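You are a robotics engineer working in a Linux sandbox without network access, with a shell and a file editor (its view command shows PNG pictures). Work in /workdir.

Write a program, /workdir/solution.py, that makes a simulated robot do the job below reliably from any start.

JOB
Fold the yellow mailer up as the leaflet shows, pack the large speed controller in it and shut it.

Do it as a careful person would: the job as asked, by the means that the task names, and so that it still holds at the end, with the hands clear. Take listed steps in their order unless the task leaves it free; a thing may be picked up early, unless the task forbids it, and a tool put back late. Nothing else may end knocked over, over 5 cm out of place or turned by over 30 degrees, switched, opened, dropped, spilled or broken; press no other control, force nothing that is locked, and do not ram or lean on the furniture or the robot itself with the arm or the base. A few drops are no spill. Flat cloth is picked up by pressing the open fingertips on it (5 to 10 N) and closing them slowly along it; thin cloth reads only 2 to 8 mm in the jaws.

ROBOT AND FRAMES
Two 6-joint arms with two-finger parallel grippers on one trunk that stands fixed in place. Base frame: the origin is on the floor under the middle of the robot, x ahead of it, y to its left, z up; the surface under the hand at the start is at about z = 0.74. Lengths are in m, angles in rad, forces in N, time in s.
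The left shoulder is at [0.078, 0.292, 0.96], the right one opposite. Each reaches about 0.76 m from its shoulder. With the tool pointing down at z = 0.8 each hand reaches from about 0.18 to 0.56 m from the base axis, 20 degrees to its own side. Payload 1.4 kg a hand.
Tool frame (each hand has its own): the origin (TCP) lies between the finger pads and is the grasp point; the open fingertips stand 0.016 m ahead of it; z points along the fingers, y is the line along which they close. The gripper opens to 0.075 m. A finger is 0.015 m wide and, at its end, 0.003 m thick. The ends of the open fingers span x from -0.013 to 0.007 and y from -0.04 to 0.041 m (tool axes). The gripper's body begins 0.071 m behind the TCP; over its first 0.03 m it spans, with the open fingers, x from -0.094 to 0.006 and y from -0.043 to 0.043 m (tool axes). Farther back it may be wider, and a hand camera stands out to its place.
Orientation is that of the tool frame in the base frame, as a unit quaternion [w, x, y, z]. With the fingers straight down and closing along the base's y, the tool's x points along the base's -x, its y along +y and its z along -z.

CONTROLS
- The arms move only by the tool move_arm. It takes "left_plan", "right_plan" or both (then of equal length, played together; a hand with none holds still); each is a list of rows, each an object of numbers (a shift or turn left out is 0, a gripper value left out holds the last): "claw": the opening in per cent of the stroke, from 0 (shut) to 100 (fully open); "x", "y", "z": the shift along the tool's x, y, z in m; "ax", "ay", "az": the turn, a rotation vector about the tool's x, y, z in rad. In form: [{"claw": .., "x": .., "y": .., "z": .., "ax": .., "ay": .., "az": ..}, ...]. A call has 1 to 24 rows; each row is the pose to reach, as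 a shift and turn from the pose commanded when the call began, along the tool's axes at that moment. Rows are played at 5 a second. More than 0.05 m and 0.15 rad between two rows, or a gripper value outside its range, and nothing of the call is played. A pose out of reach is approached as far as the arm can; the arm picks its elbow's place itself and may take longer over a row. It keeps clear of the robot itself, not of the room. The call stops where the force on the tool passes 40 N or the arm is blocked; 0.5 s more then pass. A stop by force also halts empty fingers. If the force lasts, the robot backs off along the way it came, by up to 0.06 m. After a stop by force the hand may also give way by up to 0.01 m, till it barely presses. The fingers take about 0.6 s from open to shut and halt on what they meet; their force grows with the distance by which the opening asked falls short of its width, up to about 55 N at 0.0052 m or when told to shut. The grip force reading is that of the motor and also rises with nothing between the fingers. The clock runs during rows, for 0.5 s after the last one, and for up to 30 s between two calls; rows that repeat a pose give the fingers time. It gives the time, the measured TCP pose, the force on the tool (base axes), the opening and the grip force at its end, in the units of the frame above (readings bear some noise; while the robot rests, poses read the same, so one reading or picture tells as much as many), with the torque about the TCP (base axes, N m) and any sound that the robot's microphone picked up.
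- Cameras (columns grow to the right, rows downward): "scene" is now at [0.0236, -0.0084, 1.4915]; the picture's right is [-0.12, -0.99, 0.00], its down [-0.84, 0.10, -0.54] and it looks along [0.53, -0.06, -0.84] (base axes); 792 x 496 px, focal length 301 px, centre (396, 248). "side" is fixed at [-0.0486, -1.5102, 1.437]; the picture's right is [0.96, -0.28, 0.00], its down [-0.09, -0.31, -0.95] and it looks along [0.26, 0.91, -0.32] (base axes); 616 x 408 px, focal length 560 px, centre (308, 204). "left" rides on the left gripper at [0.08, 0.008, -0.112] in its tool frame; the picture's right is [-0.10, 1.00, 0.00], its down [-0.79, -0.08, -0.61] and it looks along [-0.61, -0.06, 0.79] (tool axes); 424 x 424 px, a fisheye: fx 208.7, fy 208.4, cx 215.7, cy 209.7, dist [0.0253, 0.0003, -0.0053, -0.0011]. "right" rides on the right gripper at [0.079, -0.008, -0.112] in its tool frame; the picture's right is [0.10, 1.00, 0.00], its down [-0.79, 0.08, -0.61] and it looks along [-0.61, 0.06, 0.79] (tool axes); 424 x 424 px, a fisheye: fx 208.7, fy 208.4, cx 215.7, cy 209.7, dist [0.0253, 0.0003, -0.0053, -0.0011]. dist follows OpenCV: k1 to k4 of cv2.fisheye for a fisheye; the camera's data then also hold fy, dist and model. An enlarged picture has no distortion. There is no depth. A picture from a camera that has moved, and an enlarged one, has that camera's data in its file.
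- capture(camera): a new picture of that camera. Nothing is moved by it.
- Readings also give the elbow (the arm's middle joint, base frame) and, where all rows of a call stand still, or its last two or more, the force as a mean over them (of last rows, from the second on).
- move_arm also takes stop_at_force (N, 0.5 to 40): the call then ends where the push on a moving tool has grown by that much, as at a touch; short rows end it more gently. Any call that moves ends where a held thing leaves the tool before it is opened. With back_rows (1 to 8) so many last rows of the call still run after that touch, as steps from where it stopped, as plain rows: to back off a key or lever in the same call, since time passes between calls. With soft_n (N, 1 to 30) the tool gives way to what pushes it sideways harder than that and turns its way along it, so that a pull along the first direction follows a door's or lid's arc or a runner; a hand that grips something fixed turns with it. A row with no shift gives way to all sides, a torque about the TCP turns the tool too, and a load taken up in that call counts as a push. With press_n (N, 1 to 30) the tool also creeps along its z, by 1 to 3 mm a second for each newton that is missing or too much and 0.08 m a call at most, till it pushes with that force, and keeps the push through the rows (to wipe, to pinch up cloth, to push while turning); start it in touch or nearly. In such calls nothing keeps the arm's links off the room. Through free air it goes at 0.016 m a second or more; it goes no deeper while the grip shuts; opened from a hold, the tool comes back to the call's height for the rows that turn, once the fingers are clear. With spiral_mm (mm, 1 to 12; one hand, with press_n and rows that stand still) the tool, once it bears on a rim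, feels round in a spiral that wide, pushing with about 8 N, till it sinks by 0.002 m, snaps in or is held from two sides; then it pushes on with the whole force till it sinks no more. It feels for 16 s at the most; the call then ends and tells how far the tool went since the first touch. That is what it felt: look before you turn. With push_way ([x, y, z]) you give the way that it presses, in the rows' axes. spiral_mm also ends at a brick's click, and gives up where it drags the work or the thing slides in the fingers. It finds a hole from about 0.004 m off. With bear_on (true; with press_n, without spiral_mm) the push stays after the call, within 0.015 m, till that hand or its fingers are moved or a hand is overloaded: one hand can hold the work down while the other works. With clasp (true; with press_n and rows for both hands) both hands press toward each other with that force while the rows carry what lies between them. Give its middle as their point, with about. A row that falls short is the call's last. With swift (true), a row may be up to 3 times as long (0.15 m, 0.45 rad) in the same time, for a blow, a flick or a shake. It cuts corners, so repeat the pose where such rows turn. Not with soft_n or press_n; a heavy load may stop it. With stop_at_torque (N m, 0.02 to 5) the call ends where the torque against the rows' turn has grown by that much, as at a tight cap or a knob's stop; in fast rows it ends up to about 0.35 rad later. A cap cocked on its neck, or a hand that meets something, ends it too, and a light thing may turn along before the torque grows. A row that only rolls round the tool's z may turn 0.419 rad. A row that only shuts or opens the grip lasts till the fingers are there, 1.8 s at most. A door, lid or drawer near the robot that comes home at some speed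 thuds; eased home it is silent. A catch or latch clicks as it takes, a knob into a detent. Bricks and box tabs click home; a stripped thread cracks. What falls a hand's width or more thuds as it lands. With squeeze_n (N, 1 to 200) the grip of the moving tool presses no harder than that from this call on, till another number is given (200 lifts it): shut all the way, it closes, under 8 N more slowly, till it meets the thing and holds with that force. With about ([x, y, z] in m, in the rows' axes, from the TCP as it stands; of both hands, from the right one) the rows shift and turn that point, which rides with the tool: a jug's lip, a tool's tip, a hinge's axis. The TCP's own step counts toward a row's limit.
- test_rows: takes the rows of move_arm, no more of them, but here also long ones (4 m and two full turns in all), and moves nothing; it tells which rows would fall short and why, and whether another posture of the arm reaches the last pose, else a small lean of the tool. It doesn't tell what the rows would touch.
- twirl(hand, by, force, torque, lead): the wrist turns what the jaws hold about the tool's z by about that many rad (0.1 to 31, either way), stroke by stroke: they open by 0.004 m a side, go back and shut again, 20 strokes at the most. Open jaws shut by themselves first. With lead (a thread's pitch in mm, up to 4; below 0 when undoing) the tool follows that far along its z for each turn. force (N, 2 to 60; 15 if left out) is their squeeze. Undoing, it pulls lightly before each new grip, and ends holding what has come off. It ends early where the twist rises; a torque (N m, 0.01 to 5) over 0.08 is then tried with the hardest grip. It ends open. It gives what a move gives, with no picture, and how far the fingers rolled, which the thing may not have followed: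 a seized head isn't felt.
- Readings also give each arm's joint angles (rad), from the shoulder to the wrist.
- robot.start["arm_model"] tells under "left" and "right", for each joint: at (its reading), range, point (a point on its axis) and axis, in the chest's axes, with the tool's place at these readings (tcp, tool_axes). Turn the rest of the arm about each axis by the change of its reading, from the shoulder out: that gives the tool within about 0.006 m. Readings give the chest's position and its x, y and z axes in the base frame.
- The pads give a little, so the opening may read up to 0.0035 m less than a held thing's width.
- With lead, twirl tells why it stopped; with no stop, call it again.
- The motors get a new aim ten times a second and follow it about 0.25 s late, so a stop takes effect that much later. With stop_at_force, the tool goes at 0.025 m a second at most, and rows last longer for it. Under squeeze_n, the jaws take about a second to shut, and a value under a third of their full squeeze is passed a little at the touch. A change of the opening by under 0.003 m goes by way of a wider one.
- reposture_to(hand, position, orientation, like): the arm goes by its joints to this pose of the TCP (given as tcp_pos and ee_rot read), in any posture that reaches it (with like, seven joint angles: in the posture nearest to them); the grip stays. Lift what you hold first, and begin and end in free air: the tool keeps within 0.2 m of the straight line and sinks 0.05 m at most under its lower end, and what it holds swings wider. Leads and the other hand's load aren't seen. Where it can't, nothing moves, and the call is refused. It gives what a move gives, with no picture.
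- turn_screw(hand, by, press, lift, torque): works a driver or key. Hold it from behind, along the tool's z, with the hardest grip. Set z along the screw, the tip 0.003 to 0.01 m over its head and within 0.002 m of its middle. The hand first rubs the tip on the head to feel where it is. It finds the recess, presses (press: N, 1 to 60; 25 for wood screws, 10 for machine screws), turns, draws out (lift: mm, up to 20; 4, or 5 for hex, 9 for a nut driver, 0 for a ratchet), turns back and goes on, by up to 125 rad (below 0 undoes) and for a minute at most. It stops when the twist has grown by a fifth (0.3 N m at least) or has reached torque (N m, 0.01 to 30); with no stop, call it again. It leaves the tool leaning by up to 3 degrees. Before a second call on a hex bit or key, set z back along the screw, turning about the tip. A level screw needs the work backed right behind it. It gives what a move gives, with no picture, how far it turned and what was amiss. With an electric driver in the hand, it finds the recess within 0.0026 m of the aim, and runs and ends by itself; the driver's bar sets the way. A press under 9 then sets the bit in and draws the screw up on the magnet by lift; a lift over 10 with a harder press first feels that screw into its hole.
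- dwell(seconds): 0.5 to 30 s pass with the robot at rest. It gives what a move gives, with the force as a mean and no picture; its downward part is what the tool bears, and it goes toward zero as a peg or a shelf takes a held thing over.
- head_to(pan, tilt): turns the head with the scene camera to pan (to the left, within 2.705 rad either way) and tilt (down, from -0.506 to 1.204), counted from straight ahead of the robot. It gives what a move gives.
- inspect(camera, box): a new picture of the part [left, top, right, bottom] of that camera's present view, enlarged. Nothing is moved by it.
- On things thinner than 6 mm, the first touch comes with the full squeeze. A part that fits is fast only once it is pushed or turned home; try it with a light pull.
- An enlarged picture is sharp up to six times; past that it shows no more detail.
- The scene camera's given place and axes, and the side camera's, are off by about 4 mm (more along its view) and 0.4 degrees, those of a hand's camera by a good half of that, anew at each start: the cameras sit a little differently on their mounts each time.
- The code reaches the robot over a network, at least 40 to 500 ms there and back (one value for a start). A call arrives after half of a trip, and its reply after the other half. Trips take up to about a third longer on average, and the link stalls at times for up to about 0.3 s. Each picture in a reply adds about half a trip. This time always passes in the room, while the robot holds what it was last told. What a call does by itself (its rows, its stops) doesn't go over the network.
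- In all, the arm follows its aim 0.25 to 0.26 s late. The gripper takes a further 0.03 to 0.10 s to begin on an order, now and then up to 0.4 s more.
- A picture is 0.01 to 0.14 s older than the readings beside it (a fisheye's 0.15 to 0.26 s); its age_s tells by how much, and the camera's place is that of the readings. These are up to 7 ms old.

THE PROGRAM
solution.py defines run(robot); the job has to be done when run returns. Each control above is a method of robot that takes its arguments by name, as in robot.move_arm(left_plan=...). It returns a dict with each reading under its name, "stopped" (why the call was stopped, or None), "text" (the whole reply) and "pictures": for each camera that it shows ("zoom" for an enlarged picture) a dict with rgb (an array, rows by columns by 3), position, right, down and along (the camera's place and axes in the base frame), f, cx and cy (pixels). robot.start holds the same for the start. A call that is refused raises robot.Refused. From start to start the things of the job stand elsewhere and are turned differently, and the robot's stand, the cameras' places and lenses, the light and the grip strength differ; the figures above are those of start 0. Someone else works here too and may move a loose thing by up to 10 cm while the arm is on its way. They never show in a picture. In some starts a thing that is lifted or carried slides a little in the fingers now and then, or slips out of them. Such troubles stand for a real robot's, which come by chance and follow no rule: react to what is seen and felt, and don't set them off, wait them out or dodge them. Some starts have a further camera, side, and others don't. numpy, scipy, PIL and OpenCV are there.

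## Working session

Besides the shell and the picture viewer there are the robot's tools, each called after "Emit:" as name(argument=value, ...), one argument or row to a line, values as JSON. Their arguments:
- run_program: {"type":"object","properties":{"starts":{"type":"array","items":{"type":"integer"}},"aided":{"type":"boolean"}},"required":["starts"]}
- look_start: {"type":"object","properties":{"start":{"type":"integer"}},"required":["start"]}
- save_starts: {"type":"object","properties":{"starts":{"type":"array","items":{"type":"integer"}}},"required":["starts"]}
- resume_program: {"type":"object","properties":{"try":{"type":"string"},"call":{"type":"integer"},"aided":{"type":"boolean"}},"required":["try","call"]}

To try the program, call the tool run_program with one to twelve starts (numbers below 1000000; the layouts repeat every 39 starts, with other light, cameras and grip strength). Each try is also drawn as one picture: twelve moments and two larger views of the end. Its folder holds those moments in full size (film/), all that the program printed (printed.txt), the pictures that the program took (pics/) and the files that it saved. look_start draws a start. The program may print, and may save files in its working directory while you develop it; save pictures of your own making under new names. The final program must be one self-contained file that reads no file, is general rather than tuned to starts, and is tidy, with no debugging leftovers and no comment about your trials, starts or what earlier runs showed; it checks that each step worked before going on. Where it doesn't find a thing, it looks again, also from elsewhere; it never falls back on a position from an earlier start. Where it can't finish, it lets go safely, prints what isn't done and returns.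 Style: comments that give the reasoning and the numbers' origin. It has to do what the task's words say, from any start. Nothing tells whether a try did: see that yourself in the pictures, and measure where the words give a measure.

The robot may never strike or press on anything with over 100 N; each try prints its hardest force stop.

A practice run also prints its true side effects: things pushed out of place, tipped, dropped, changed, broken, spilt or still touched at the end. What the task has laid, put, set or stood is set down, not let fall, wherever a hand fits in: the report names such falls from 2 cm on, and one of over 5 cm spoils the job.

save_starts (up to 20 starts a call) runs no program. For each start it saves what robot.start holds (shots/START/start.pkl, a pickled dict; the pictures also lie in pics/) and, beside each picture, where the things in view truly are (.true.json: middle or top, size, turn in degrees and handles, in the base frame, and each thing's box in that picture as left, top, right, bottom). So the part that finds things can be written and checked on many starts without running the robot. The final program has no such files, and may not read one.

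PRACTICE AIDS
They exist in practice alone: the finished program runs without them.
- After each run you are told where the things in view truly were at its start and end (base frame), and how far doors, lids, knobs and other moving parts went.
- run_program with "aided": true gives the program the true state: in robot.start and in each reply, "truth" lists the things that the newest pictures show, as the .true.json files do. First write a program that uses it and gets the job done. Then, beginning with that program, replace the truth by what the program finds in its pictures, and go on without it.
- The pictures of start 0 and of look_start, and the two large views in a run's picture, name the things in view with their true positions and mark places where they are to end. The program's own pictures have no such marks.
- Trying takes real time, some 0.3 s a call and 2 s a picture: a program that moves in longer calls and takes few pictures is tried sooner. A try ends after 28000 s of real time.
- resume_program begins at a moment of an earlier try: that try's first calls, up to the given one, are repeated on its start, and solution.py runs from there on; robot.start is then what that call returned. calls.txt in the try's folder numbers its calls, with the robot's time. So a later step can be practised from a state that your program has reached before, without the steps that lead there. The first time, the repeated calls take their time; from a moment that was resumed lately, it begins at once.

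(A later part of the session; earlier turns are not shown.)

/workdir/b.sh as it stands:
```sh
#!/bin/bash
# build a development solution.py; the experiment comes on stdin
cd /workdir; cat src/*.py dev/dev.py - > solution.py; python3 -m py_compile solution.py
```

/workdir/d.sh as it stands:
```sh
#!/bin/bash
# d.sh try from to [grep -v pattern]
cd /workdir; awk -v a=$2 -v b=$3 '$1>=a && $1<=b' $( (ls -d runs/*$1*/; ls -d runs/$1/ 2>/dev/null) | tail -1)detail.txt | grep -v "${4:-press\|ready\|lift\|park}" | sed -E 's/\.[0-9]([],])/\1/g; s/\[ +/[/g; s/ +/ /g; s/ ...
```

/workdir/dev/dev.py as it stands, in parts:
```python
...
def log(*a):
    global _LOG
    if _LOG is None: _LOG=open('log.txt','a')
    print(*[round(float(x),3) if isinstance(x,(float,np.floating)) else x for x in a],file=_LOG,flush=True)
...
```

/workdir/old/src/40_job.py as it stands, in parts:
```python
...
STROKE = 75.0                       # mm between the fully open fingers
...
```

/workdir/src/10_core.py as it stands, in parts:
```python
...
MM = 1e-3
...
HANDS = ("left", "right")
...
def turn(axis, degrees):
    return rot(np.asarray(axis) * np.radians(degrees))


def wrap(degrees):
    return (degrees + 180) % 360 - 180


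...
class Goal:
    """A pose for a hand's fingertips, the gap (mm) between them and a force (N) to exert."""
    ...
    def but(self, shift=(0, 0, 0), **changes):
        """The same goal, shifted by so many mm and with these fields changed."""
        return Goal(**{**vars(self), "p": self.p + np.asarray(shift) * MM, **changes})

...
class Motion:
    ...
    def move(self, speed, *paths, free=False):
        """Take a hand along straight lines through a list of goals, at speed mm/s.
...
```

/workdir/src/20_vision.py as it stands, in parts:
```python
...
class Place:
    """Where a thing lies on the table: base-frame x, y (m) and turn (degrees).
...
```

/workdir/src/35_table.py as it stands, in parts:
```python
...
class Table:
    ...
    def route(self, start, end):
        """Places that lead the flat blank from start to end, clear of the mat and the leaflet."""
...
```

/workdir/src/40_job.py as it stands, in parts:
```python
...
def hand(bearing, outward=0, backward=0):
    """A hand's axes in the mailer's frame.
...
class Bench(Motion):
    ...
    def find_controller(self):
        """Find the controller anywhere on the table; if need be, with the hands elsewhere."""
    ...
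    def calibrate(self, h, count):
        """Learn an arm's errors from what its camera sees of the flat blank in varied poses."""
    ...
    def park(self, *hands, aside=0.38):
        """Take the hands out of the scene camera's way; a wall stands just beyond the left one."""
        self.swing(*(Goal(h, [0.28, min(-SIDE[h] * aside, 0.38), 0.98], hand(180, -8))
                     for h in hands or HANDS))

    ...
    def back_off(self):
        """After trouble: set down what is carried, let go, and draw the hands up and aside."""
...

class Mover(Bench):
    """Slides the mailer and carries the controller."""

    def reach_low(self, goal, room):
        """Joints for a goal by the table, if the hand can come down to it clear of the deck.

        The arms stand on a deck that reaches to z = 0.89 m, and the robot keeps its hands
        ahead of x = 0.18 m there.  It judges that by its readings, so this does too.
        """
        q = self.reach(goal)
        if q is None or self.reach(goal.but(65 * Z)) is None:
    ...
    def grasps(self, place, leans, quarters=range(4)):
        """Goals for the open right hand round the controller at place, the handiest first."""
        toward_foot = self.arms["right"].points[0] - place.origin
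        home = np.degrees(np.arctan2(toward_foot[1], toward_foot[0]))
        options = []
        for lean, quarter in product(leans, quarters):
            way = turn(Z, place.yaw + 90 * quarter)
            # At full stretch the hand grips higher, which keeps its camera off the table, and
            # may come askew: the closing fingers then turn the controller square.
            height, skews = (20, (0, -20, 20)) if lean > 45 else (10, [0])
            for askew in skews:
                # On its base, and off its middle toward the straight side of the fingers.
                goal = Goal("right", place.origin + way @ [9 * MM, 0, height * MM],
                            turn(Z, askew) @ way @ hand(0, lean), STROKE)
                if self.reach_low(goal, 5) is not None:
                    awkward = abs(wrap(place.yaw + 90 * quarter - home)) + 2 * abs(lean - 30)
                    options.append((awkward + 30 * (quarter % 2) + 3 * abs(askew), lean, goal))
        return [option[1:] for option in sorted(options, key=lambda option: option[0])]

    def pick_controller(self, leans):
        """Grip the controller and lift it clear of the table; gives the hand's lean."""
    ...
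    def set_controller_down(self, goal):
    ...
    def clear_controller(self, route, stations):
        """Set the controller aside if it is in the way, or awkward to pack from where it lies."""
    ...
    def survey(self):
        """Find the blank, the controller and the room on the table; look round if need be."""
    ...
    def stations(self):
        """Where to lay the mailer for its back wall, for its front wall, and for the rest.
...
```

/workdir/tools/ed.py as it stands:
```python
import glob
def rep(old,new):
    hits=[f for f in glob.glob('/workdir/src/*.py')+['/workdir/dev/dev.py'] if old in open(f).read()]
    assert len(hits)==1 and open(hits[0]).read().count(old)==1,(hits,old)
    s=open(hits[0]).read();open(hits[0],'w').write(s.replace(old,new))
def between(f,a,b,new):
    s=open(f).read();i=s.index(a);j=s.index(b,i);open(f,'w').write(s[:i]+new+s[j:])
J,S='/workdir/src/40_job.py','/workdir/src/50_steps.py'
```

View /workdir/view/a.png

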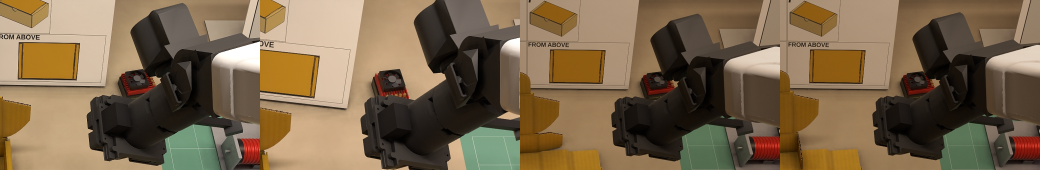

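Emit:
run_program(
  starts=[190,73],
  aided=true,
)

```text
start 190: the program ran to its end; ended at 164 s after 79 calls; force stops 0; side effects: none; picture: runs/111_start190/film.png
truly, at the start (base frame, m): yellow mailer middle [0.444, 0.002, 0.741], turned -110.0 degrees; large speed controller middle [0.657, -0.182, 0.758], turned 132.0 degrees; yellow mailer inside top [0.448, 0.001, 0.743], turned -110.0 degrees; yellow mailer right front ear middle [0.337, -0.067, 0.741], turned to -0.0 degrees (shut 90.0, open 0.0); yellow mailer left front ear middle [0.408, 0.125, 0.741], turned to -0.0 degrees (shut 90.0, open 0.0); yellow mailer right inner wall middle [0.385, -0.156, 0.741], turned to -0.0 degrees (shut 90.0, open 0.0); yellow mailer right wall top middle [0.395, -0.129, 0.741], turned to -0.0 degrees (shut 90.0, open 0.0); yellow mailer front wall middle [0.372, 0.029, 0.741], turned to 0.0 degrees (shut 90.0, open 0.0); yellow mailer right outer wall middle [0.406, -0.101, 0.741], turned to -0.0 degrees (shut 90.0, open 0.0); yellow mailer left outer wall middle [0.483, 0.105, 0.741], turned to -0.0 degrees (shut 90.0, open 0.0); yellow mailer right back ear middle [0.48, -0.12, 0.741], turned to 0.0 degrees (shut 90.0, open 0.0); yellow mailer left wall top middle [0.493, 0.133, 0.741], turned to -0.0 degrees (shut 90.0, open 0.0); yellow mailer left inner wall middle [0.503, 0.16, 0.741], turned to -0.0 degrees (shut 90.0, open 0.0); red plug middle [0.362, -0.351, 0.746], turned 0.0 degrees; yellow mailer back wall middle [0.518, -0.025, 0.741], turned to -0.0 degrees (shut 90.0, open 0.0); orange plug middle [0.417, -0.348, 0.746], turned 0.0 degrees
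truly, at the end (base frame, m): yellow mailer middle [0.444, 0.002, 0.741], turned -110.0 degrees; large speed controller middle [0.757, -0.141, 0.758], turned -127.0 degrees; yellow mailer inside top [0.448, 0.001, 0.743], turned -110.0 degrees; red plug middle [0.362, -0.351, 0.746], turned 0.0 degrees; red lead middle [0.365, -0.465, 0.743]; orange plug middle [0.417, -0.348, 0.746], turned 0.0 degrees; orange lead middle [0.42, -0.465, 0.743]; blue plug middle [0.472, -0.348, 0.746], turned 0.0 degrees; red plug middle [0.362, -0.579, 0.746], turned -180.0 degrees; blue lead middle [0.475, -0.465, 0.743]; orange plug middle [0.417, -0.581, 0.746], turned -180.0 degrees; yellow mailer right inner wall middle [0.385, -0.156, 0.741], turned to -0.0 degrees (shut 90.0, open 0.0); yellow mailer right wall top middle [0.395, -0.129, 0.741], turned to -0.0 degrees (shut 90.0, open 0.0); blue plug middle [0.472, -0.581, 0.746], turned -180.0 degrees; yellow mailer left front ear middle [0.408, 0.125, 0.741], turned to -0.0 degrees (shut 90.0, open 0.0); yellow mailer right outer wall middle [0.406, -0.101, 0.741], turned to -0.0 degrees (shut 90.0, open 0.0)
truly, parts that move: yellow mailer right front ear turns from 90 (shut) to 0 (open) degrees: -0 at the start, -0 to -0 on the way, -0 at the end; yellow mailer left front ear turns from 90 (shut) to 0 (open) degrees: -0 at the start, -0 to -0 on the way, -0 at the end; yellow mailer right inner wall turns from 90 (shut) to 0 (open) degrees: -0 at the start, -0 to -0 on the way, -0 at the end; yellow mailer right wall top turns from 90 (shut) to 0 (open) degrees: -0 at the start, -0 to -0 on the way, -0 at the end; yellow mailer front wall turns from 90 (shut) to 0 (open) degrees: 0 at the start, 0 to 0 on the way,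 0 at the end; yellow mailer right outer wall turns from 90 (shut) to 0 (open) degrees: -0 at the start, -0 to -0 on the way, -0 at the end; yellow mailer left outer wall turns from 90 (shut) to 0 (open) degrees: -0 at the start, -0 to -0 on the way, -0 at the end; yellow mailer right back ear turns from 90 (shut) to 0 (open) degrees: 0 at the start, 0 to 0 on the way, 0 at the end

start 73: the program ran to its end; ended at 195 s after 86 calls; force stops 0; side effects: none; picture: runs/111_start73/film.png
truly, at the start (base frame, m): yellow mailer middle [0.444, 0.002, 0.741], turned -110.0 degrees; large speed controller middle [0.657, -0.182, 0.758], turned 132.0 degrees; yellow mailer inside top [0.448, 0.001, 0.743], turned -110.0 degrees; yellow mailer front wall middle [0.372, 0.029, 0.741], turned to 0.0 degrees (shut 90.0, open 0.0); yellow mailer left front ear middle [0.408, 0.125, 0.741], turned to -0.0 degrees (shut 90.0, open 0.0); yellow mailer right front ear middle [0.337, -0.067, 0.741], turned to -0.0 degrees (shut 90.0, open 0.0); yellow mailer right inner wall middle [0.385, -0.156, 0.741], turned to -0.0 degrees (shut 90.0, open 0.0); yellow mailer right wall top middle [0.395, -0.129, 0.741], turned to -0.0 degrees (shut 90.0, open 0.0); yellow mailer right outer wall middle [0.406, -0.101, 0.741], turned to -0.0 degrees (shut 90.0, open 0.0); yellow mailer left outer wall middle [0.483, 0.105, 0.741], turned to -0.0 degrees (shut 90.0, open 0.0); yellow mailer left wall top middle [0.493, 0.133, 0.741], turned to -0.0 degrees (shut 90.0, open 0.0); yellow mailer right back ear middle [0.48, -0.12, 0.741], turned to 0.0 degrees (shut 90.0, open 0.0); yellow mailer left inner wall middle [0.503, 0.16, 0.741], turned to -0.0 degrees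 (shut 90.0, open 0.0); red plug middle [0.362, -0.351, 0.746], turned 0.0 degrees; yellow mailer back wall middle [0.518, -0.025, 0.741], turned to -0.0 degrees (shut 90.0, open 0.0); orange plug middle [0.417, -0.348, 0.746], turned 0.0 degrees
truly, at the end (base frame, m): yellow mailer middle [0.444, 0.002, 0.742], turned -110.0 degrees; large speed controller middle [0.772, -0.144, 0.758], turned -128.0 degrees; yellow mailer inside top [0.448, 0.001, 0.743], turned -110.0 degrees; red plug middle [0.362, -0.351, 0.746], turned 0.0 degrees; red lead middle [0.365, -0.465, 0.743]; orange plug middle [0.417, -0.348, 0.746], turned 0.0 degrees; orange lead middle [0.42, -0.465, 0.743]; blue plug middle [0.472, -0.348, 0.746], turned 0.0 degrees; red plug middle [0.362, -0.579, 0.746], turned -180.0 degrees; blue lead middle [0.475, -0.465, 0.743]; yellow mailer right inner wall middle [0.385, -0.156, 0.742], turned to 0.0 degrees (shut 90.0, open 0.0); orange plug middle [0.417, -0.581, 0.746], turned -180.0 degrees; yellow mailer right wall top middle [0.395, -0.129, 0.742], turned to 0.0 degrees (shut 90.0, open 0.0); blue plug middle [0.472, -0.581, 0.746], turned -180.0 degrees; yellow mailer left front ear middle [0.408, 0.125, 0.741], turned to -0.0 degrees (shut 90.0, open 0.0); yellow mailer right outer wall middle [0.406, -0.101, 0.742], turned to 0.0 degrees (shut 90.0, open 0.0)
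truly, parts that move: yellow mailer front wall turns from 90 (shut) to 0 (open) degrees: 0 at the start, 0 to 0 on the way, 0 at the end; yellow mailer left front ear turns from 90 (shut) to 0 (open) degrees: -0 at the start, -0 to -0 on the way, -0 at the end; yellow mailer right front ear turns from 90 (shut) to 0 (open) degrees: -0 at the start, -0 to -0 on the way, 0 at the end; yellow mailer right inner wall turns from 90 (shut) to 0 (open) degrees: -0 at the start, -0 to -0 on the way, 0 at the end; yellow mailer right wall top turns from 90 (shut) to 0 (open) degrees: -0 at the start, -0 to -0 on the way, 0 at the end; yellow mailer right outer wall turns from 90 (shut) to 0 (open) degrees: -0 at the start, -0 to -0 on the way, 0 at the end; yellow mailer left outer wall turns from 90 (shut) to 0 (open) degrees: -0 at the start, -0 to -0 on the way, -0 at the end; yellow mailer left wall top turns from 90 (shut) to 0 (open) degrees: -0 at the start, -0 to -0 on the way, -0 at the end
```

```bash
cd /workdir && for s in 190 73; do grep -v "cal \|blank\|table\|>>" runs/111_start$s/log.txt | sed -E 's/^[0-9]+ //' | awk '!seen[$0]++' | cut -c1-140; done; ./d.sh 111_start73 40 75 "park\|ready" | cut -c1-110 | sed -E 's/ m\[.*//' | head -24
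```

```text
ctl 0.663 -0.186 135 ([0.657, -0.182, 0.758], 132.0, 0)
ctl 0.741 -0.145 45 ([0.734, -0.142, 0.758], -136.0, 0)
options 1
  TROUBLE ['set_aside'] Failed('the fingers missed the speed controller')
ctl 0.765 -0.144 54 ([0.757, -0.141, 0.758], -127.0, 0)
  TROUBLE ['set_aside'] Failed('the speed controller is out of reach')
EXC [('experiment', 2227), ('clear_controller', 2144), ('clear_controller', 1349), ('ensure', 2172), ('ensure', 1165)] Failed('could not set
ctl 0.671 -0.189 135 ([0.657, -0.182, 0.758], 132.0, 0)
ctl 0.740 -0.148 42 ([0.725, -0.142, 0.758], -137.0, 0)
options 2
  TROUBLE ['set_aside'] Failed('the fingers missed the speed controller')
ctl 0.762 -0.148 48 ([0.747, -0.143, 0.758], -133.0, 0)
ctl 0.787 -0.150 51 ([0.772, -0.144, 0.758], -128.0, 0)
  TROUBLE ['set_aside'] Failed('the speed controller is out of reach')
EXC [('experiment', 2227), ('clear_controller', 2144), ('clear_controller', 1349), ('ensure', 2172), ('ensure', 1165)] Failed('could not set
42 pick_controller284 lag[1 -3 -2] R[44,307,82]f[4,-7,1]w75
44 pick_controller293 lag[1 -1 -3] R[54,298,56]f[-4,7,-2]w75
45 pick_controller294 lag[1 0 -2] R[53,299,57]f[-1,1,-4]w75
46 pick_controller294 lag[-1 0 0] R[52,299,60]f[0,-1,-2]w75
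47 pick_controller295 lag[-2 -1 2] R[51,298,21]f[2,-3,2]w75
50 back_off147 lag[-3 2 -1] R[51,300,23]f[1,0,0]
51 back_off147 lag[0 2 1] R[92,242,76]f[-3,4,-1]
54 pick_controller284 lag[0 -2 -1] R[36,331,84]f[5,-8,1]w75
56 pick_controller293 lag[0 -1 -4] R[47,321,56]f[-4,7,-2]w75
57 pick_controller294 lag[-2 1 3] R[45,324,63]f[-3,4,-1]w75
58 pick_controller294 lag[-1 -1 -1] R[47,321,58]f[-4,5,-1]w75
59 pick_controller294 lag[-1 2 4] R[46,325,63]f[3,-5,0]w75
60 pick_controller295 lag[0 2 2] R[47,325,22]f[2,-3,1]w75
63 back_off147 lag[-1 1 0] R[45,325,22]f[0,0,0]
64 back_off147 lag[0 0 2] R[92,268,76]f[-3,6,-1]
68 back_off147 lag[0 1 -2]
69 back_off147 lag[-2 2 0]
73 back_off147 lag[-2 2 0]
74 back_off147 lag[-1 4 -1]
```

```bash
cd /workdir && PYTHONPATH=tools python3 - <<'E'
from ed import *
rep("""            # At full stretch the hand grips higher, which keeps its camera off the table, and
            # may come askew: the closing fingers then turn the controller square.
            height, skews = (20, (0, -20, 20)) if lean > 45 else (10, [0])
            for askew in skews:
                # On its base, and off its middle toward the straight side of the fingers.
                goal = Goal("right", place.origin + way @ [9 * MM, 0, height * MM],
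                            turn(Z, askew) @ way @ hand(0, lean), STROKE)
                if self.reach_low(goal, 5) is not None:
                    awkward = abs(wrap(place.yaw + 90 * quarter - home)) + 2 * abs(lean - 30)
                    options.append((awkward + 30 * (quarter % 2) + 3 * abs(askew), lean, goal))
""","""            awkward = (abs(wrap(place.yaw + 90 * quarter - home)) + 2 * abs(lean - 30)
                       + 30 * (quarter % 2))
            for rank, (along, height, askew) in enumerate(FAR_GRIPS if lean > 45 else [GRIP]):
                goal = Goal("right", place.origin + way @ [along * MM, 0, height * MM],
                            turn(Z, askew) @ way @ hand(0, lean), STROKE)
                if self.reach_low(goal, 5) is not None:
                    options.append((awkward + 30 * rank, lean, goal))
""")
rep("""

class Mover(Bench):""","""
# Grips on the controller: the fingertips' place from its middle toward the hand's camera and
# their height (mm), and by how many degrees the hand comes askew.  The usual grip is low on its
# base, and the wide side of the fingers covers its middle.  At full stretch the grip is higher,
# to keep the camera off the table, and deeper, so that closing fingers turn the controller square.
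GRIP = (9, 10, 0)
FAR_GRIPS = [(along, 20, askew) for along in (-10, -2) for askew in (0, -15, 15)]


class Mover(Bench):""")
E
sed -n 219,232p src/40_job.py | cut -c1-60
./b.sh <<'E'
TRUST=False
def experiment(j):
    j.survey();back,front,rest=j.stations()
    for h in HANDS: j.calibrate(h,4)
    for k,(x,y,yaw) in enumerate(((.715,-.147,130),(.735,-.16,100),(.715,-.15,75),(.728,-.15,120))):
        for _ in range(3):
            try: j.pick_controller([54]);break
            except Failed as e: log('FAIL',e);j.back_off();j.find_controller()
        g=j.grasps(Place(x,y,yaw),[54])[0][1]
        j.move(80,g.but(18*Z,gap=0));j.set_controller_down(g);j.park('right');j.find_controller()
        log('options',len(j.grasps(j.controller,[42,54])))
        j.clear_controller(j.table.route(j.place,back),[back,front,rest])
E
```

```text
# Corners of a hand's body and camera (mm, from the fingerti
HAND_CORNERS = np.array([(x, side * y, z) for side in (-1, 1
                         ((6, 63, -78), (-94, 63, -78), (100

# Grips on the controller: the fingertips' place from its mi
# their height (mm), and by how many degrees the hand comes 
# base, and the wide side of the fingers covers its middle. 
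# to keep the camera off the table, and deeper, so that clos
GRIP = (9, 10, 0)
FAR_GRIPS = [(along, 20, askew) for along in (-10, -2) for a


class Mover(Bench):
    """Slides the mailer and carries the controller."""
```

Emit:
run_program(
  starts=[190],
  aided=true,
)

```text
start 190: the program ran to its end; ended at 329 s after 158 calls; force stops 0; side effects: none; picture: runs/112_start190/film.png
truly, at the start (base frame, m): yellow mailer middle [0.444, 0.002, 0.741], turned -110.0 degrees; large speed controller middle [0.657, -0.182, 0.758], turned 132.0 degrees; yellow mailer inside top [0.448, 0.001, 0.743], turned -110.0 degrees; yellow mailer right front ear middle [0.337, -0.067, 0.741], turned to -0.0 degrees (shut 90.0, open 0.0); yellow mailer left front ear middle [0.408, 0.125, 0.741], turned to -0.0 degrees (shut 90.0, open 0.0); yellow mailer right inner wall middle [0.385, -0.156, 0.741], turned to -0.0 degrees (shut 90.0, open 0.0); yellow mailer right wall top middle [0.395, -0.129, 0.741], turned to -0.0 degrees (shut 90.0, open 0.0); yellow mailer front wall middle [0.372, 0.029, 0.741], turned to 0.0 degrees (shut 90.0, open 0.0); yellow mailer right outer wall middle [0.406, -0.101, 0.741], turned to -0.0 degrees (shut 90.0, open 0.0); yellow mailer left outer wall middle [0.483, 0.105, 0.741], turned to -0.0 degrees (shut 90.0, open 0.0); yellow mailer right back ear middle [0.48, -0.12, 0.741], turned to 0.0 degrees (shut 90.0, open 0.0); yellow mailer left wall top middle [0.493, 0.133, 0.741], turned to -0.0 degrees (shut 90.0, open 0.0); yellow mailer left inner wall middle [0.503, 0.16, 0.741], turned to -0.0 degrees (shut 90.0, open 0.0); red plug middle [0.362, -0.351, 0.746], turned 0.0 degrees; yellow mailer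 back wall middle [0.518, -0.025, 0.741], turned to -0.0 degrees (shut 90.0, open 0.0); orange plug middle [0.417, -0.348, 0.746], turned 0.0 degrees
truly, at the end (base frame, m): yellow mailer middle [0.44, 0.004, 0.742], turned -112.0 degrees; large speed controller middle [0.58, -0.224, 0.758], turned -170.0 degrees; yellow mailer inside top [0.444, 0.002, 0.743], turned -112.0 degrees; red plug middle [0.362, -0.351, 0.746], turned 0.0 degrees; red lead middle [0.365, -0.465, 0.743]; orange plug middle [0.417, -0.348, 0.746], turned 0.0 degrees; orange lead middle [0.42, -0.465, 0.743]; blue plug middle [0.472, -0.348, 0.746], turned 0.0 degrees; red plug middle [0.362, -0.579, 0.746], turned -180.0 degrees; blue lead middle [0.475, -0.465, 0.743]; yellow mailer right inner wall middle [0.377, -0.153, 0.742], turned to -0.0 degrees (shut 90.0, open 0.0); orange plug middle [0.417, -0.581, 0.746], turned -180.0 degrees; yellow mailer right wall top middle [0.388, -0.126, 0.742], turned to 0.0 degrees (shut 90.0, open 0.0); blue plug middle [0.472, -0.581, 0.746], turned -180.0 degrees; yellow mailer left front ear middle [0.407, 0.127, 0.742], turned to -0.0 degrees (shut 90.0, open 0.0); yellow mailer right outer wall middle [0.399, -0.098, 0.742], turned to 0.0 degrees (shut 90.0, open 0.0)
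truly, parts that move: yellow mailer right front ear turns from 90 (shut) to 0 (open) degrees: -0 at the start, -0 to -0 on the way, 0 at the end; yellow mailer left front ear turns from 90 (shut) to 0 (open) degrees: -0 at the start, -0 to -0 on the way, -0 at the end; yellow mailer right inner wall turns from 90 (shut) to 0 (open) degrees: -0 at the start, -0 to -0 on the way, -0 at the end; yellow mailer right wall top turns from 90 (shut) to 0 (open) degrees: -0 at the start, -0 to -0 on the way, 0 at the end; yellow mailer front wall turns from 90 (shut) to 0 (open) degrees: 0 at the start, 0 to 0 on the way, 0 at the end; yellow mailer right outer wall turns from 90 (shut) to 0 (open) degrees: -0 at the start, -0 to -0 on the way, 0 at the end; yellow mailer left outer wall turns from 90 (shut) to 0 (open) degrees: -0 at the start, -0 to -0 on the way, 0 at the end; yellow mailer right back ear turns from 90 (shut) to 0 (open) degrees: 0 at the start, 0 to 0 on the way, 0 at the end
```

```bash
cd /workdir && grep -v "cal \|blank\|table\|>>" runs/112_start190/log.txt | sed -E 's/^[0-9]+ //' | awk '!seen[$0]++' | cut -c1-140
```

```text
ctl 0.663 -0.185 135 ([0.657, -0.182, 0.758], 132.0, 0)
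ctl 0.725 -0.141 39 ([0.718, -0.138, 0.758], -141.0, 0)
options 4
ctl 0.586 -0.226 9 ([0.579, -0.224, 0.758], -169.0, 0)
ctl 0.733 -0.160 9 ([0.726, -0.158, 0.758], -169.0, 0)
options 6
ctl 0.589 -0.225 6 ([0.582, -0.223, 0.758], -170.0, 0)
ctl 0.715 -0.149 165 ([0.708, -0.146, 0.758], 165.0, 0)
ctl 0.588 -0.227 9 ([0.581, -0.226, 0.758], -170.0, 0)
ctl 0.725 -0.153 30 ([0.718, -0.15, 0.758], -150.0, 0)
options 5
ctl 0.587 -0.226 9 ([0.58, -0.224, 0.758], -170.0, 0)
DONE
```

```bash
cd /workdir && python3 tools/dry.py 17 34 && cat src/*.py > solution.py && python3 -c "import solution" && awk 'length>100{print FNR}' solution.py; cp -r src old/src_113
```

```text
17 0.31,0.07 0.35,0.07 ctl(0.34,-0.16) ctl(0.58,-0.22) s s s s; 34 0.36,0.07 0.37,0.07 ctl(0.58,-0.23) s s s s; 
lim:set_controller_down1317 1 [(1, 17)]
lim:park1102 1 [(2, 17)]
```

Emit:
run_program(
  starts=[197,200,203,206,209,212,215,218,221,224,227,230],
)

```text
start 197: the program ran to its end; ended at 1394 s after 507 calls; force stops 1, the hardest at 40 N; side effects: none; picture: runs/113_start197/film.png
truly, at the start (base frame, m): yellow mailer middle [0.232, 0.086, 0.741], turned -88.0 degrees; large speed controller middle [0.405, -0.169, 0.758], turned 152.0 degrees; yellow mailer inside top [0.236, 0.086, 0.743], turned -88.0 degrees; yellow mailer back wall middle [0.31, 0.089, 0.741], turned to -0.0 degrees (shut 90.0, open 0.0); yellow mailer left back ear middle [0.305, 0.191, 0.741], turned to 0.0 degrees (shut 90.0, open 0.0); yellow mailer lid middle [0.386, 0.092, 0.741], turned to -0.0 degrees (shut 90.0, open 0.0); yellow mailer left lid wing middle [0.384, 0.183, 0.741], turned to 0.0 degrees (shut 90.0, open 0.0); yellow mailer left outer wall middle [0.228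, 0.196, 0.741], turned to -0.0 degrees (shut 90.0, open 0.0); orange plug middle [0.267, -0.481, 0.746], turned -180.0 degrees; blue plug middle [0.322, -0.481, 0.746], turned -180.0 degrees; red plug middle [0.212, -0.479, 0.746], turned -180.0 degrees; yellow mailer left wall top middle [0.227, 0.226, 0.741], turned to -0.0 degrees (shut 90.0, open 0.0); yellow mailer right back ear middle [0.312, -0.013, 0.741], turned to 0.0 degrees (shut 90.0, open 0.0); orange lead middle [0.27, -0.365, 0.743]; blue lead middle [0.325, -0.365, 0.743]; yellow mailer right lid wing middle [0.39, 0.001, 0.741], turned to 0.0 degrees (shut 90.0, open 0.0)
truly, at the end (base frame, m): yellow mailer middle [0.394, 0.076, 0.741], turned -85.0 degrees; large speed controller middle [0.402, 0.077, 0.761], turned -172.0 degrees; yellow mailer inside top [0.398, 0.076, 0.743], turned -85.0 degrees; orange lead middle [0.27, -0.365, 0.743]; blue lead middle [0.325, -0.365, 0.743]; red lead middle [0.215, -0.365, 0.743]; orange plug middle [0.267, -0.481, 0.746], turned -180.0 degrees; blue plug middle [0.322, -0.481, 0.746], turned -180.0 degrees; red plug middle [0.212, -0.479, 0.746], turned -180.0 degrees; orange plug middle [0.267, -0.248, 0.746], turned 0.0 degrees; blue plug middle [0.322, -0.248, 0.746], turned 0.0 degrees; red plug middle [0.212, -0.251, 0.746], turned 0.0 degrees; yellow mailer left wall top middle [0.386, 0.155, 0.795], turned to 85.3 degrees (shut 90.0, open 0.0); yellow mailer left front ear middle [0.357, 0.153, 0.767], turned to 89.4 degrees (shut 90.0, open 0.0); yellow mailer left outer wall middle [0.386, 0.159, 0.768], turned to 89.5 degrees (shut 90.0, open 0.0); yellow mailer left inner wall middle [0.387, 0.152, 0.769], turned to 93.9 degrees (shut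 90.0, open 0.0)
truly, parts that move: yellow mailer back wall turns from 90 (shut) to 0 (open) degrees: -0 at the start, -0 to 146.7 on the way, 91.4 at the end; yellow mailer left back ear turns from 90 (shut) to 0 (open) degrees: 0 at the start, -24.4 to 154.3 on the way, 89.4 at the end; yellow mailer lid turns from 90 (shut) to 0 (open) degrees: -0 at the start, -3.8 to 91.2 on the way, 91 at the end; yellow mailer left lid wing turns from 90 (shut) to 0 (open) degrees: 0 at the start, 0 to 164.3 on the way, 93.1 at the end; yellow mailer left outer wall turns from 90 (shut) to 0 (open) degrees: -0 at the start, -1.7 to 90.4 on the way, 89.5 at the end; yellow mailer left wall top turns from 90 (shut) to 0 (open) degrees: -0 at the start, -3.3 to 98.1 on the way, 85.3 at the end; yellow mailer right back ear turns from 90 (shut) to 0 (open) degrees: 0 at the start, -24.4 to 153.8 on the way, 89.4 at the end; yellow mailer right lid wing turns from 90 (shut) to 0 (open) degrees: 0 at the start, 0 to 164.4 on the way, 95.1 at the end
The mailer is folded, the speed controller is in it and the lid is shut.

start 200: the program ran to its end; ended at 1413 s after 519 calls; force stops 1, the hardest at 40 N; side effects: none; picture: runs/113_start200/film.png
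truly, at the start (base frame, m): yellow mailer middle [0.3, 0.037, 0.741], turned -80.0 degrees; large speed controller middle [0.527, -0.154, 0.758], turned 86.0 degrees; yellow mailer inside top [0.304, 0.038, 0.743], turned -80.0 degrees; yellow mailer right inner wall middle [0.329, -0.129, 0.741], turned to -0.0 degrees (shut 90.0, open 0.0); yellow mailer right wall top middle [0.324, -0.101, 0.741], turned to -0.0 degrees (shut 90.0, open 0.0); yellow mailer right outer wall middle [0.319, -0.071, 0.741], turned to -0.0 degrees (shut 90.0, open 0.0); yellow mailer left outer wall middle [0.281, 0.146, 0.741], turned to -0.0 degrees (shut 90.0, open 0.0); yellow mailer left wall top middle [0.276, 0.175, 0.741], turned to -0.0 degrees (shut 90.0, open 0.0); blue plug middle [0.372, -0.299, 0.746], turned 0.0 degrees; orange plug middle [0.317, -0.299, 0.746], turned 0.0 degrees; yellow mailer left back ear middle [0.358, 0.151, 0.741], turned to 0.0 degrees (shut 90.0, open 0.0); yellow mailer right back ear middle [0.393, -0.05, 0.741], turned to 0.0 degrees (shut 90.0, open 0.0); yellow mailer left inner wall middle [0.271, 0.204, 0.741], turned to -0.0 degrees (shut 90.0, open 0.0); yellow mailer right front ear middle [0.242, -0.077, 0.741], turned to -0.0 degrees (shut 90.0, open 0.0); yellow mailer left front ear middle [0.207, 0.125, 0.741], turned to -0.0 degrees (shut 90.0, open 0.0); red plug middle [0.262, -0.301, 0.746], turned 0.0 degrees
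truly, at the end (base frame, m): yellow mailer middle [0.402, 0.069, 0.741], turned -82.0 degrees; large speed controller middle [0.407, 0.067, 0.761], turned 97.0 degrees; yellow mailer inside top [0.406, 0.069, 0.743], turned -82.0 degrees; red lead middle [0.265, -0.415, 0.743]; orange lead middle [0.32, -0.415, 0.743]; red plug middle [0.262, -0.301, 0.746], turned 0.0 degrees; orange plug middle [0.317, -0.299, 0.746], turned 0.0 degrees; blue lead middle [0.375, -0.415, 0.743]; blue plug middle [0.372, -0.299, 0.746], turned 0.0 degrees; red plug middle [0.262, -0.529, 0.746], turned 180.0 degrees; orange plug middle [0.317, -0.531, 0.746], turned 180.0 degrees; blue plug middle [0.372, -0.531, 0.746], turned 180.0 degrees; yellow mailer left wall top middle [0.391, 0.148, 0.795], turned to 85.5 degrees (shut 90.0, open 0.0); yellow mailer left front ear middle [0.362, 0.144, 0.767], turned to 89.4 degrees (shut 90.0, open 0.0); yellow mailer left outer wall middle [0.391, 0.152, 0.768], turned to 89.5 degrees (shut 90.0, open 0.0); yellow mailer left inner wall middle [0.392, 0.145, 0.769], turned to 93.7 degrees (shut 90.0, open 0.0)
truly, parts that move: yellow mailer right inner wall turns from 90 (shut) to 0 (open) degrees: -0 at the start, -0.1 to 109.1 on the way, 93.8 at the end; yellow mailer right wall top turns from 90 (shut) to 0 (open) degrees: -0 at the start, -2.9 to 98.1 on the way, 85.4 at the end; yellow mailer right outer wall turns from 90 (shut) to 0 (open) degrees: -0 at the start, -1.1 to 90.5 on the way, 89.5 at the end; yellow mailer left outer wall turns from 90 (shut) to 0 (open) degrees: -0 at the start, -1.6 to 90.5 on the way, 89.5 at the end; yellow mailer left wall top turns from 90 (shut) to 0 (open) degrees: -0 at the start, -3.3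 to 98.2 on the way, 85.5 at the end; yellow mailer left back ear turns from 90 (shut) to 0 (open) degrees: 0 at the start, -27.7 to 156.7 on the way, 89.4 at the end; yellow mailer right back ear turns from 90 (shut) to 0 (open) degrees: 0 at the start, -27.7 to 153.3 on the way, 89.4 at the end; yellow mailer left inner wall turns from 90 (shut) to 0 (open) degrees: -0 at the start, -0.1 to 106.8 on the way, 93.7 at the end
The mailer is folded, the speed controller is in it and the lid is shut.

start 203: the program ran to its end; ended at 1413 s after 549 calls; force stops 1, the hardest at 40 N; side effects: none; picture: runs/113_start203/film.png
truly, at the start (base frame, m): yellow mailer middle [0.416, 0.102, 0.741], turned 126.0 degrees; large speed controller middle [0.479, -0.162, 0.758], turned 62.0 degrees; yellow mailer inside top [0.412, 0.1, 0.743], turned 126.0 degrees; yellow mailer right outer wall middle [0.351, 0.192, 0.741], turned to -0.0 degrees (shut 90.0, open 0.0); yellow mailer right wall top middle [0.334, 0.216, 0.741], turned to -0.0 degrees (shut 90.0, open 0.0); yellow mailer right inner wall middle [0.317, 0.239, 0.741], turned to -0.0 degrees (shut 90.0, open 0.0); yellow mailer right back ear middle [0.294, 0.141, 0.741], turned to 0.0 degrees (shut 90.0, open 0.0); yellow mailer right front ear middle [0.418, 0.23, 0.741], turned to -0.0 degrees (shut 90.0, open 0.0); yellow mailer back wall middle [0.352, 0.057, 0.741], turned to -0.0 degrees (shut 90.0, open 0.0); yellow mailer front wall middle [0.479, 0.147, 0.741], turned to 0.0 degrees (shut 90.0, open 0.0); yellow mailer right lid wing middle [0.236, 0.086, 0.741], turned to 0.0 degrees (shut 90.0, open 0.0); orange lead middle [0.27, -0.465, 0.743]; blue lead middle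 [0.325, -0.465, 0.743]; red lead middle [0.215, -0.465, 0.743]; orange plug middle [0.267, -0.349, 0.746], turned 0.0 degrees; yellow mailer lid middle [0.29, 0.012, 0.741], turned to -0.0 degrees (shut 90.0, open 0.0)
truly, at the end (base frame, m): yellow mailer middle [0.394, 0.062, 0.741], turned -84.0 degrees; large speed controller middle [0.402, 0.062, 0.761], turned 8.0 degrees; yellow mailer inside top [0.398, 0.063, 0.743], turned -84.0 degrees; orange plug middle [0.267, -0.349, 0.746], turned 0.0 degrees; blue plug middle [0.322, -0.349, 0.746], turned 0.0 degrees; red plug middle [0.212, -0.351, 0.746], turned 0.0 degrees; orange lead middle [0.27, -0.465, 0.743]; blue lead middle [0.325, -0.465, 0.743]; red lead middle [0.215, -0.465, 0.743]; orange plug middle [0.267, -0.581, 0.746], turned 180.0 degrees; blue plug middle [0.322, -0.581, 0.746], turned 180.0 degrees; red plug middle [0.212, -0.579, 0.746], turned 180.0 degrees; yellow mailer left wall top middle [0.385, 0.142, 0.795], turned to 85.1 degrees (shut 90.0, open 0.0); yellow mailer left front ear middle [0.355, 0.139, 0.767], turned to 89.4 degrees (shut 90.0, open 0.0); yellow mailer left outer wall middle [0.384, 0.145, 0.768], turned to 89.5 degrees (shut 90.0, open 0.0); yellow mailer left inner wall middle [0.385, 0.138, 0.769], turned to 94.1 degrees (shut 90.0, open 0.0)
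truly, parts that move: yellow mailer right outer wall turns from 90 (shut) to 0 (open) degrees: -0 at the start, -1.5 to 90.5 on the way, 89.5 at the end; yellow mailer right wall top turns from 90 (shut) to 0 (open) degrees: -0 at the start, -3.7 to 99.2 on the way, 85.2 at the end; yellow mailer right inner wall turns from 90 (shut) to 0 (open) degrees: -0 at the start, -0 to 108.5 on the way, 94 at the end; yellow mailer right back ear turns from 90 (shut) to 0 (open) degrees: 0 at the start, -51.8 to 153.4 on the way, 89.4 at the end; yellow mailer right front ear turns from 90 (shut) to 0 (open) degrees: -0 at the start, -30.5 to 152.9 on the way, 89.4 at the end; yellow mailer back wall turns from 90 (shut) to 0 (open) degrees: -0 at the start, -0.1 to 154.6 on the way, 91.4 at the end; yellow mailer front wall turns from 90 (shut) to 0 (open) degrees: 0 at the start, 0 to 147.5 on the way, 89 at the end; yellow mailer right lid wing turns from 90 (shut) to 0 (open) degrees: 0 at the start, 0 to 165.2 on the way, 94.3 at the end
The mailer is folded, the speed controller is in it and the lid is shut.

start 206: the program ran to its end; ended at 1221 s after 473 calls; force stops 0; side effects: none; picture: runs/113_start206/film.png
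truly, at the start (base frame, m): yellow mailer middle [0.359, -0.026, 0.741], turned -150.0 degrees; large speed controller middle [0.419, -0.333, 0.758], turned -144.0 degrees; yellow mailer inside top [0.361, -0.029, 0.743], turned -150.0 degrees; yellow mailer front wall middle [0.321, 0.041, 0.741], turned to 0.0 degrees (shut 90.0, open 0.0); yellow mailer right lid wing middle [0.358, -0.206, 0.741], turned to 0.0 degrees (shut 90.0, open 0.0); yellow mailer right front ear middle [0.233, -0.011, 0.741], turned to -0.0 degrees (shut 90.0, open 0.0); yellow mailer tuck flap middle [0.473, -0.223, 0.741], turned to -0.0 degrees (shut 90.0, open 0.0); yellow mailer right back ear middle [0.309, -0.143, 0.741], turned to 0.0 degrees (shut 90.0, open 0.0); yellow mailer lid middle [0.437, -0.16, 0.741], turned to -0.0 degrees (shut 90.0, open 0.0); blue plug middle [0.322, -0.399, 0.746], turned 0.0 degrees; yellow mailer right outer wall middle [0.264, -0.081, 0.741], turned to -0.0 degrees (shut 90.0, open 0.0); yellow mailer left front ear middle [0.41, 0.092, 0.741], turned to -0.0 degrees (shut 90.0, open 0.0); yellow mailer right wall top middle [0.238, -0.096, 0.741], turned to -0.0 degrees (shut 90.0, open 0.0); orange plug middle [0.267, -0.399, 0.746], turned 0.0 degrees; yellow mailer back wall middle [0.399, -0.094, 0.741], turned to -0.0 degrees (shut 90.0, open 0.0); yellow mailer right inner wall middle [0.213, -0.11, 0.741], turned to -0.0 degrees (shut 90.0, open 0.0)
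truly, at the end (base frame, m): yellow mailer middle [0.396, 0.06, 0.741], turned -84.0 degrees; large speed controller middle [0.399, 0.059, 0.761], turned -175.0 degrees; yellow mailer inside top [0.4, 0.06, 0.743], turned -84.0 degrees; orange plug middle [0.267, -0.399, 0.746], turned 0.0 degrees; blue plug middle [0.322, -0.399, 0.746], turned 0.0 degrees; red plug middle [0.212, -0.401, 0.746], turned 0.0 degrees; orange lead middle [0.27, -0.515, 0.743]; blue lead middle [0.325, -0.515, 0.743]; red lead middle [0.215, -0.515, 0.743]; yellow mailer left wall top middle [0.387, 0.14, 0.795], turned to 85.5 degrees (shut 90.0, open 0.0); yellow mailer left front ear middle [0.358, 0.136, 0.767], turned to 89.4 degrees (shut 90.0, open 0.0); yellow mailer left outer wall middle [0.387, 0.143, 0.768], turned to 89.5 degrees (shut 90.0, open 0.0); yellow mailer left inner wall middle [0.388, 0.136, 0.769], turned to 93.7 degrees (shut 90.0, open 0.0); yellow mailer left lid wing middle [0.389, 0.13, 0.773], turned to 94.4 degrees (shut 90.0, open 0.0); orange plug middle [0.267, -0.631, 0.746], turned 180.0 degrees; blue plug middle [0.322, -0.631, 0.746], turned 180.0 degrees
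truly, parts that move: yellow mailer front wall turns from 90 (shut) to 0 (open) degrees: 0 at the start, 0 to 147.5 on the way, 89.3 at the end; yellow mailer right lid wing turns from 90 (shut) to 0 (open) degrees: 0 at the start, 0 to 164.4 on the way, 93.7 at the end; yellow mailer right front ear turns from 90 (shut) to 0 (open) degrees: -0 at the start, -30.7 to 151.5 on the way, 89.4 at the end; yellow mailer tuck flap turns from 90 (shut) to 0 (open) degrees: -0 at the start, -5.1 to 119.1 on the way, 88.4 at the end; yellow mailer right back ear turns from 90 (shut) to 0 (open) degrees: 0 at the start, -28.4 to 154.1 on the way, 89.4 at the end; yellow mailer lid turns from 90 (shut) to 0 (open) degrees: -0 at the start, -4.6 to 91.5 on the way, 91.1 at the end; yellow mailer right outer wall turns from 90 (shut) to 0 (open) degrees: -0 at the start, -1.3 to 90.5 on the way, 89.5 at the end; yellow mailer left front ear turns from 90 (shut) to 0 (open) degrees: -0 at the start, -30.7 to 152 on the way, 89.4 at the end
The mailer is folded, the speed controller is in it and the lid is shut.

start 209: the program ran to its end; ended at 1149 s after 491 calls; force stops 0; side effects: none; picture: runs/113_start209/film.png
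truly, at the start (base frame, m): yellow mailer middle [0.474, 0.024, 0.741], turned -15.0 degrees; large speed controller middle [0.47, -0.179, 0.758], turned 76.0 degrees; yellow mailer inside top [0.475, 0.028, 0.743], turned -15.0 degrees; yellow mailer left inner wall middle [0.311, 0.068, 0.741], turned to -0.0 degrees (shut 90.0, open 0.0); yellow mailer left wall top middle [0.339, 0.06, 0.741], turned to -0.0 degrees (shut 90.0, open 0.0); yellow mailer left outer wall middle [0.367, 0.052, 0.741], turned to -0.0 degrees (shut 90.0, open 0.0); yellow mailer left back ear middle [0.395, 0.124, 0.741], turned to 0.0 degrees (shut 90.0, open 0.0); yellow mailer left front ear middle [0.355, -0.024, 0.741], turned to -0.0 degrees (shut 90.0, open 0.0); red lead middle [0.315, -0.465, 0.743]; yellow mailer left lid wing middle [0.426, 0.198, 0.741], turned to 0.0 degrees (shut 90.0, open 0.0); orange lead middle [0.37, -0.465, 0.743]; red plug middle [0.312, -0.579, 0.746], turned 180.0 degrees; red plug middle [0.312, -0.351, 0.746], turned 0.0 degrees; yellow mailer back wall middle [0.494, 0.1, 0.741], turned to -0.0 degrees (shut 90.0, open 0.0); orange plug middle [0.367, -0.581, 0.746], turned 180.0 degrees; orange plug middle [0.367, -0.349, 0.746], turned 0.0 degrees
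truly, at the end (base frame, m): yellow mailer middle [0.409, 0.054, 0.741], turned -83.0 degrees; large speed controller middle [0.422, 0.053, 0.761], turned 6.0 degrees; yellow mailer inside top [0.413, 0.054, 0.743], turned -83.0 degrees; red plug middle [0.312, -0.351, 0.746], turned 0.0 degrees; orange plug middle [0.367, -0.349, 0.746], turned 0.0 degrees; red lead middle [0.315, -0.465, 0.743]; orange lead middle [0.37, -0.465, 0.743]; blue plug middle [0.422, -0.349, 0.746], turned 0.0 degrees; blue lead middle [0.425, -0.465, 0.743]; red plug middle [0.312, -0.579, 0.746], turned 180.0 degrees; orange plug middle [0.367, -0.581, 0.746], turned 180.0 degrees; yellow mailer left wall top middle [0.4, 0.133, 0.795], turned to 85.5 degrees (shut 90.0, open 0.0); blue plug middle [0.422, -0.581, 0.746], turned 180.0 degrees; yellow mailer left front ear middle [0.37, 0.13, 0.767], turned to 89.4 degrees (shut 90.0, open 0.0); yellow mailer left outer wall middle [0.399, 0.137, 0.768], turned to 89.5 degrees (shut 90.0, open 0.0); yellow mailer left inner wall middle [0.4, 0.13, 0.769], turned to 93.7 degrees (shut 90.0, open 0.0)
truly, parts that move: yellow mailer left inner wall turns from 90 (shut) to 0 (open) degrees: -0 at the start, -0 to 108.7 on the way, 93.7 at the end; yellow mailer left wall top turns from 90 (shut) to 0 (open) degrees: -0 at the start, -3.3 to 98.1 on the way, 85.5 at the end; yellow mailer left outer wall turns from 90 (shut) to 0 (open) degrees: -0 at the start, -1.6 to 90.5 on the way, 89.5 at the end; yellow mailer left back ear turns from 90 (shut) to 0 (open) degrees: 0 at the start, -42.2 to 155.8 on the way, 89.4 at the end; yellow mailer left front ear turns from 90 (shut) to 0 (open) degrees: -0 at the start, -27.9 to 150.8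 on the way, 89.4 at the end; yellow mailer left lid wing turns from 90 (shut) to 0 (open) degrees: 0 at the start, 0 to 166.9 on the way, 94.6 at the end; yellow mailer back wall turns from 90 (shut) to 0 (open) degrees: -0 at the start, -0 to 152.2 on the way, 91.3 at the end; yellow mailer tuck flap turns from 90 (shut) to 0 (open) degrees: -0 at the start, -4.3 to 118.1 on the way, 88.2 at the end
The mailer is folded, the speed controller is in it and the lid is shut.

start 212: the program ran to its end; ended at 1232 s after 487 calls; force stops 0; side effects: none; picture: runs/113_start212/film.png
truly, at the start (base frame, m): yellow mailer middle [0.384, 0.1, 0.741], turned -49.0 degrees; large speed controller middle [0.225, -0.046, 0.758], turned -85.0 degrees; yellow mailer inside top [0.387, 0.103, 0.743], turned -49.0 degrees; yellow mailer right front ear middle [0.393, -0.027, 0.741], turned to -0.0 degrees (shut 90.0, open 0.0); yellow mailer front wall middle [0.325, 0.049, 0.741], turned to 0.0 degrees (shut 90.0, open 0.0); yellow mailer right outer wall middle [0.456, 0.017, 0.741], turned to -0.0 degrees (shut 90.0, open 0.0); yellow mailer right wall top middle [0.475, -0.005, 0.741], turned to -0.0 degrees (shut 90.0, open 0.0); yellow mailer right inner wall middle [0.494, -0.027, 0.741], turned to -0.0 degrees (shut 90.0, open 0.0); yellow mailer left wall top middle [0.292, 0.206, 0.741], turned to -0.0 degrees (shut 90.0, open 0.0); yellow mailer left outer wall middle [0.311, 0.183, 0.741], turned to -0.0 degrees (shut 90.0, open 0.0); yellow mailer left back ear middle [0.374, 0.228, 0.741], turned to 0.0 degrees (shut 90.0, open 0.0); yellow mailer left inner wall middle [0.273, 0.228, 0.741], turned to -0.0 degrees (shut 90.0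, open 0.0); yellow mailer left front ear middle [0.259, 0.127, 0.741], turned to -0.0 degrees (shut 90.0, open 0.0); yellow mailer left lid wing middle [0.441, 0.271, 0.741], turned to 0.0 degrees (shut 90.0, open 0.0); yellow mailer back wall middle [0.443, 0.152, 0.741], turned to -0.0 degrees (shut 90.0, open 0.0); yellow mailer right back ear middle [0.509, 0.073, 0.741], turned to 0.0 degrees (shut 90.0, open 0.0)
truly, at the end (base frame, m): yellow mailer middle [0.399, 0.07, 0.741], turned -82.0 degrees; large speed controller middle [0.408, 0.069, 0.761], turned -169.0 degrees; yellow mailer inside top [0.403, 0.071, 0.743], turned -82.0 degrees; orange plug middle [0.267, -0.349, 0.746], turned 0.0 degrees; blue plug middle [0.322, -0.349, 0.746], turned 0.0 degrees; red plug middle [0.212, -0.351, 0.746], turned 0.0 degrees; orange lead middle [0.27, -0.465, 0.743]; blue lead middle [0.325, -0.465, 0.743]; red lead middle [0.215, -0.465, 0.743]; orange plug middle [0.267, -0.581, 0.746], turned 180.0 degrees; blue plug middle [0.322, -0.581, 0.746], turned 180.0 degrees; yellow mailer left wall top middle [0.388, 0.149, 0.795], turned to 85.5 degrees (shut 90.0, open 0.0); red plug middle [0.212, -0.579, 0.746], turned 180.0 degrees; yellow mailer left front ear middle [0.359, 0.145, 0.767], turned to 89.4 degrees (shut 90.0, open 0.0); yellow mailer left outer wall middle [0.388, 0.153, 0.768], turned to 89.5 degrees (shut 90.0, open 0.0); yellow mailer left inner wall middle [0.389, 0.146, 0.769], turned to 93.7 degrees (shut 90.0, open 0.0)
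truly, parts that move: yellow mailer right front ear turns from 90 (shut) to 0 (open) degrees: -0 at the start, -25.8 to 148 on the way, 89.4 at the end; yellow mailer front wall turns from 90 (shut) to 0 (open) degrees: 0 at the start, 0 to 145.6 on the way, 89 at the end; yellow mailer right outer wall turns from 90 (shut) to 0 (open) degrees: -0 at the start, -1.6 to 90.6 on the way, 89.5 at the end; yellow mailer right wall top turns from 90 (shut) to 0 (open) degrees: -0 at the start, -3.7 to 98.3 on the way, 85.5 at the end; yellow mailer right inner wall turns from 90 (shut) to 0 (open) degrees: -0 at the start, -0.1 to 108.9 on the way, 93.7 at the end; yellow mailer left wall top turns from 90 (shut) to 0 (open) degrees: -0 at the start, -3.1 to 98.4 on the way, 85.5 at the end; yellow mailer left outer wall turns from 90 (shut) to 0 (open) degrees: -0 at the start, -1.6 to 90.5 on the way, 89.5 at the end; yellow mailer left back ear turns from 90 (shut) to 0 (open) degrees: 0 at the start, -25.1 to 156.4 on the way, 89.4 at the end
The mailer is folded, the speed controller is in it and the lid is shut.

start 215: the program ran to its end; ended at 1143 s after 489 calls; force stops 0; side effects: none; picture: runs/113_start215/film.png
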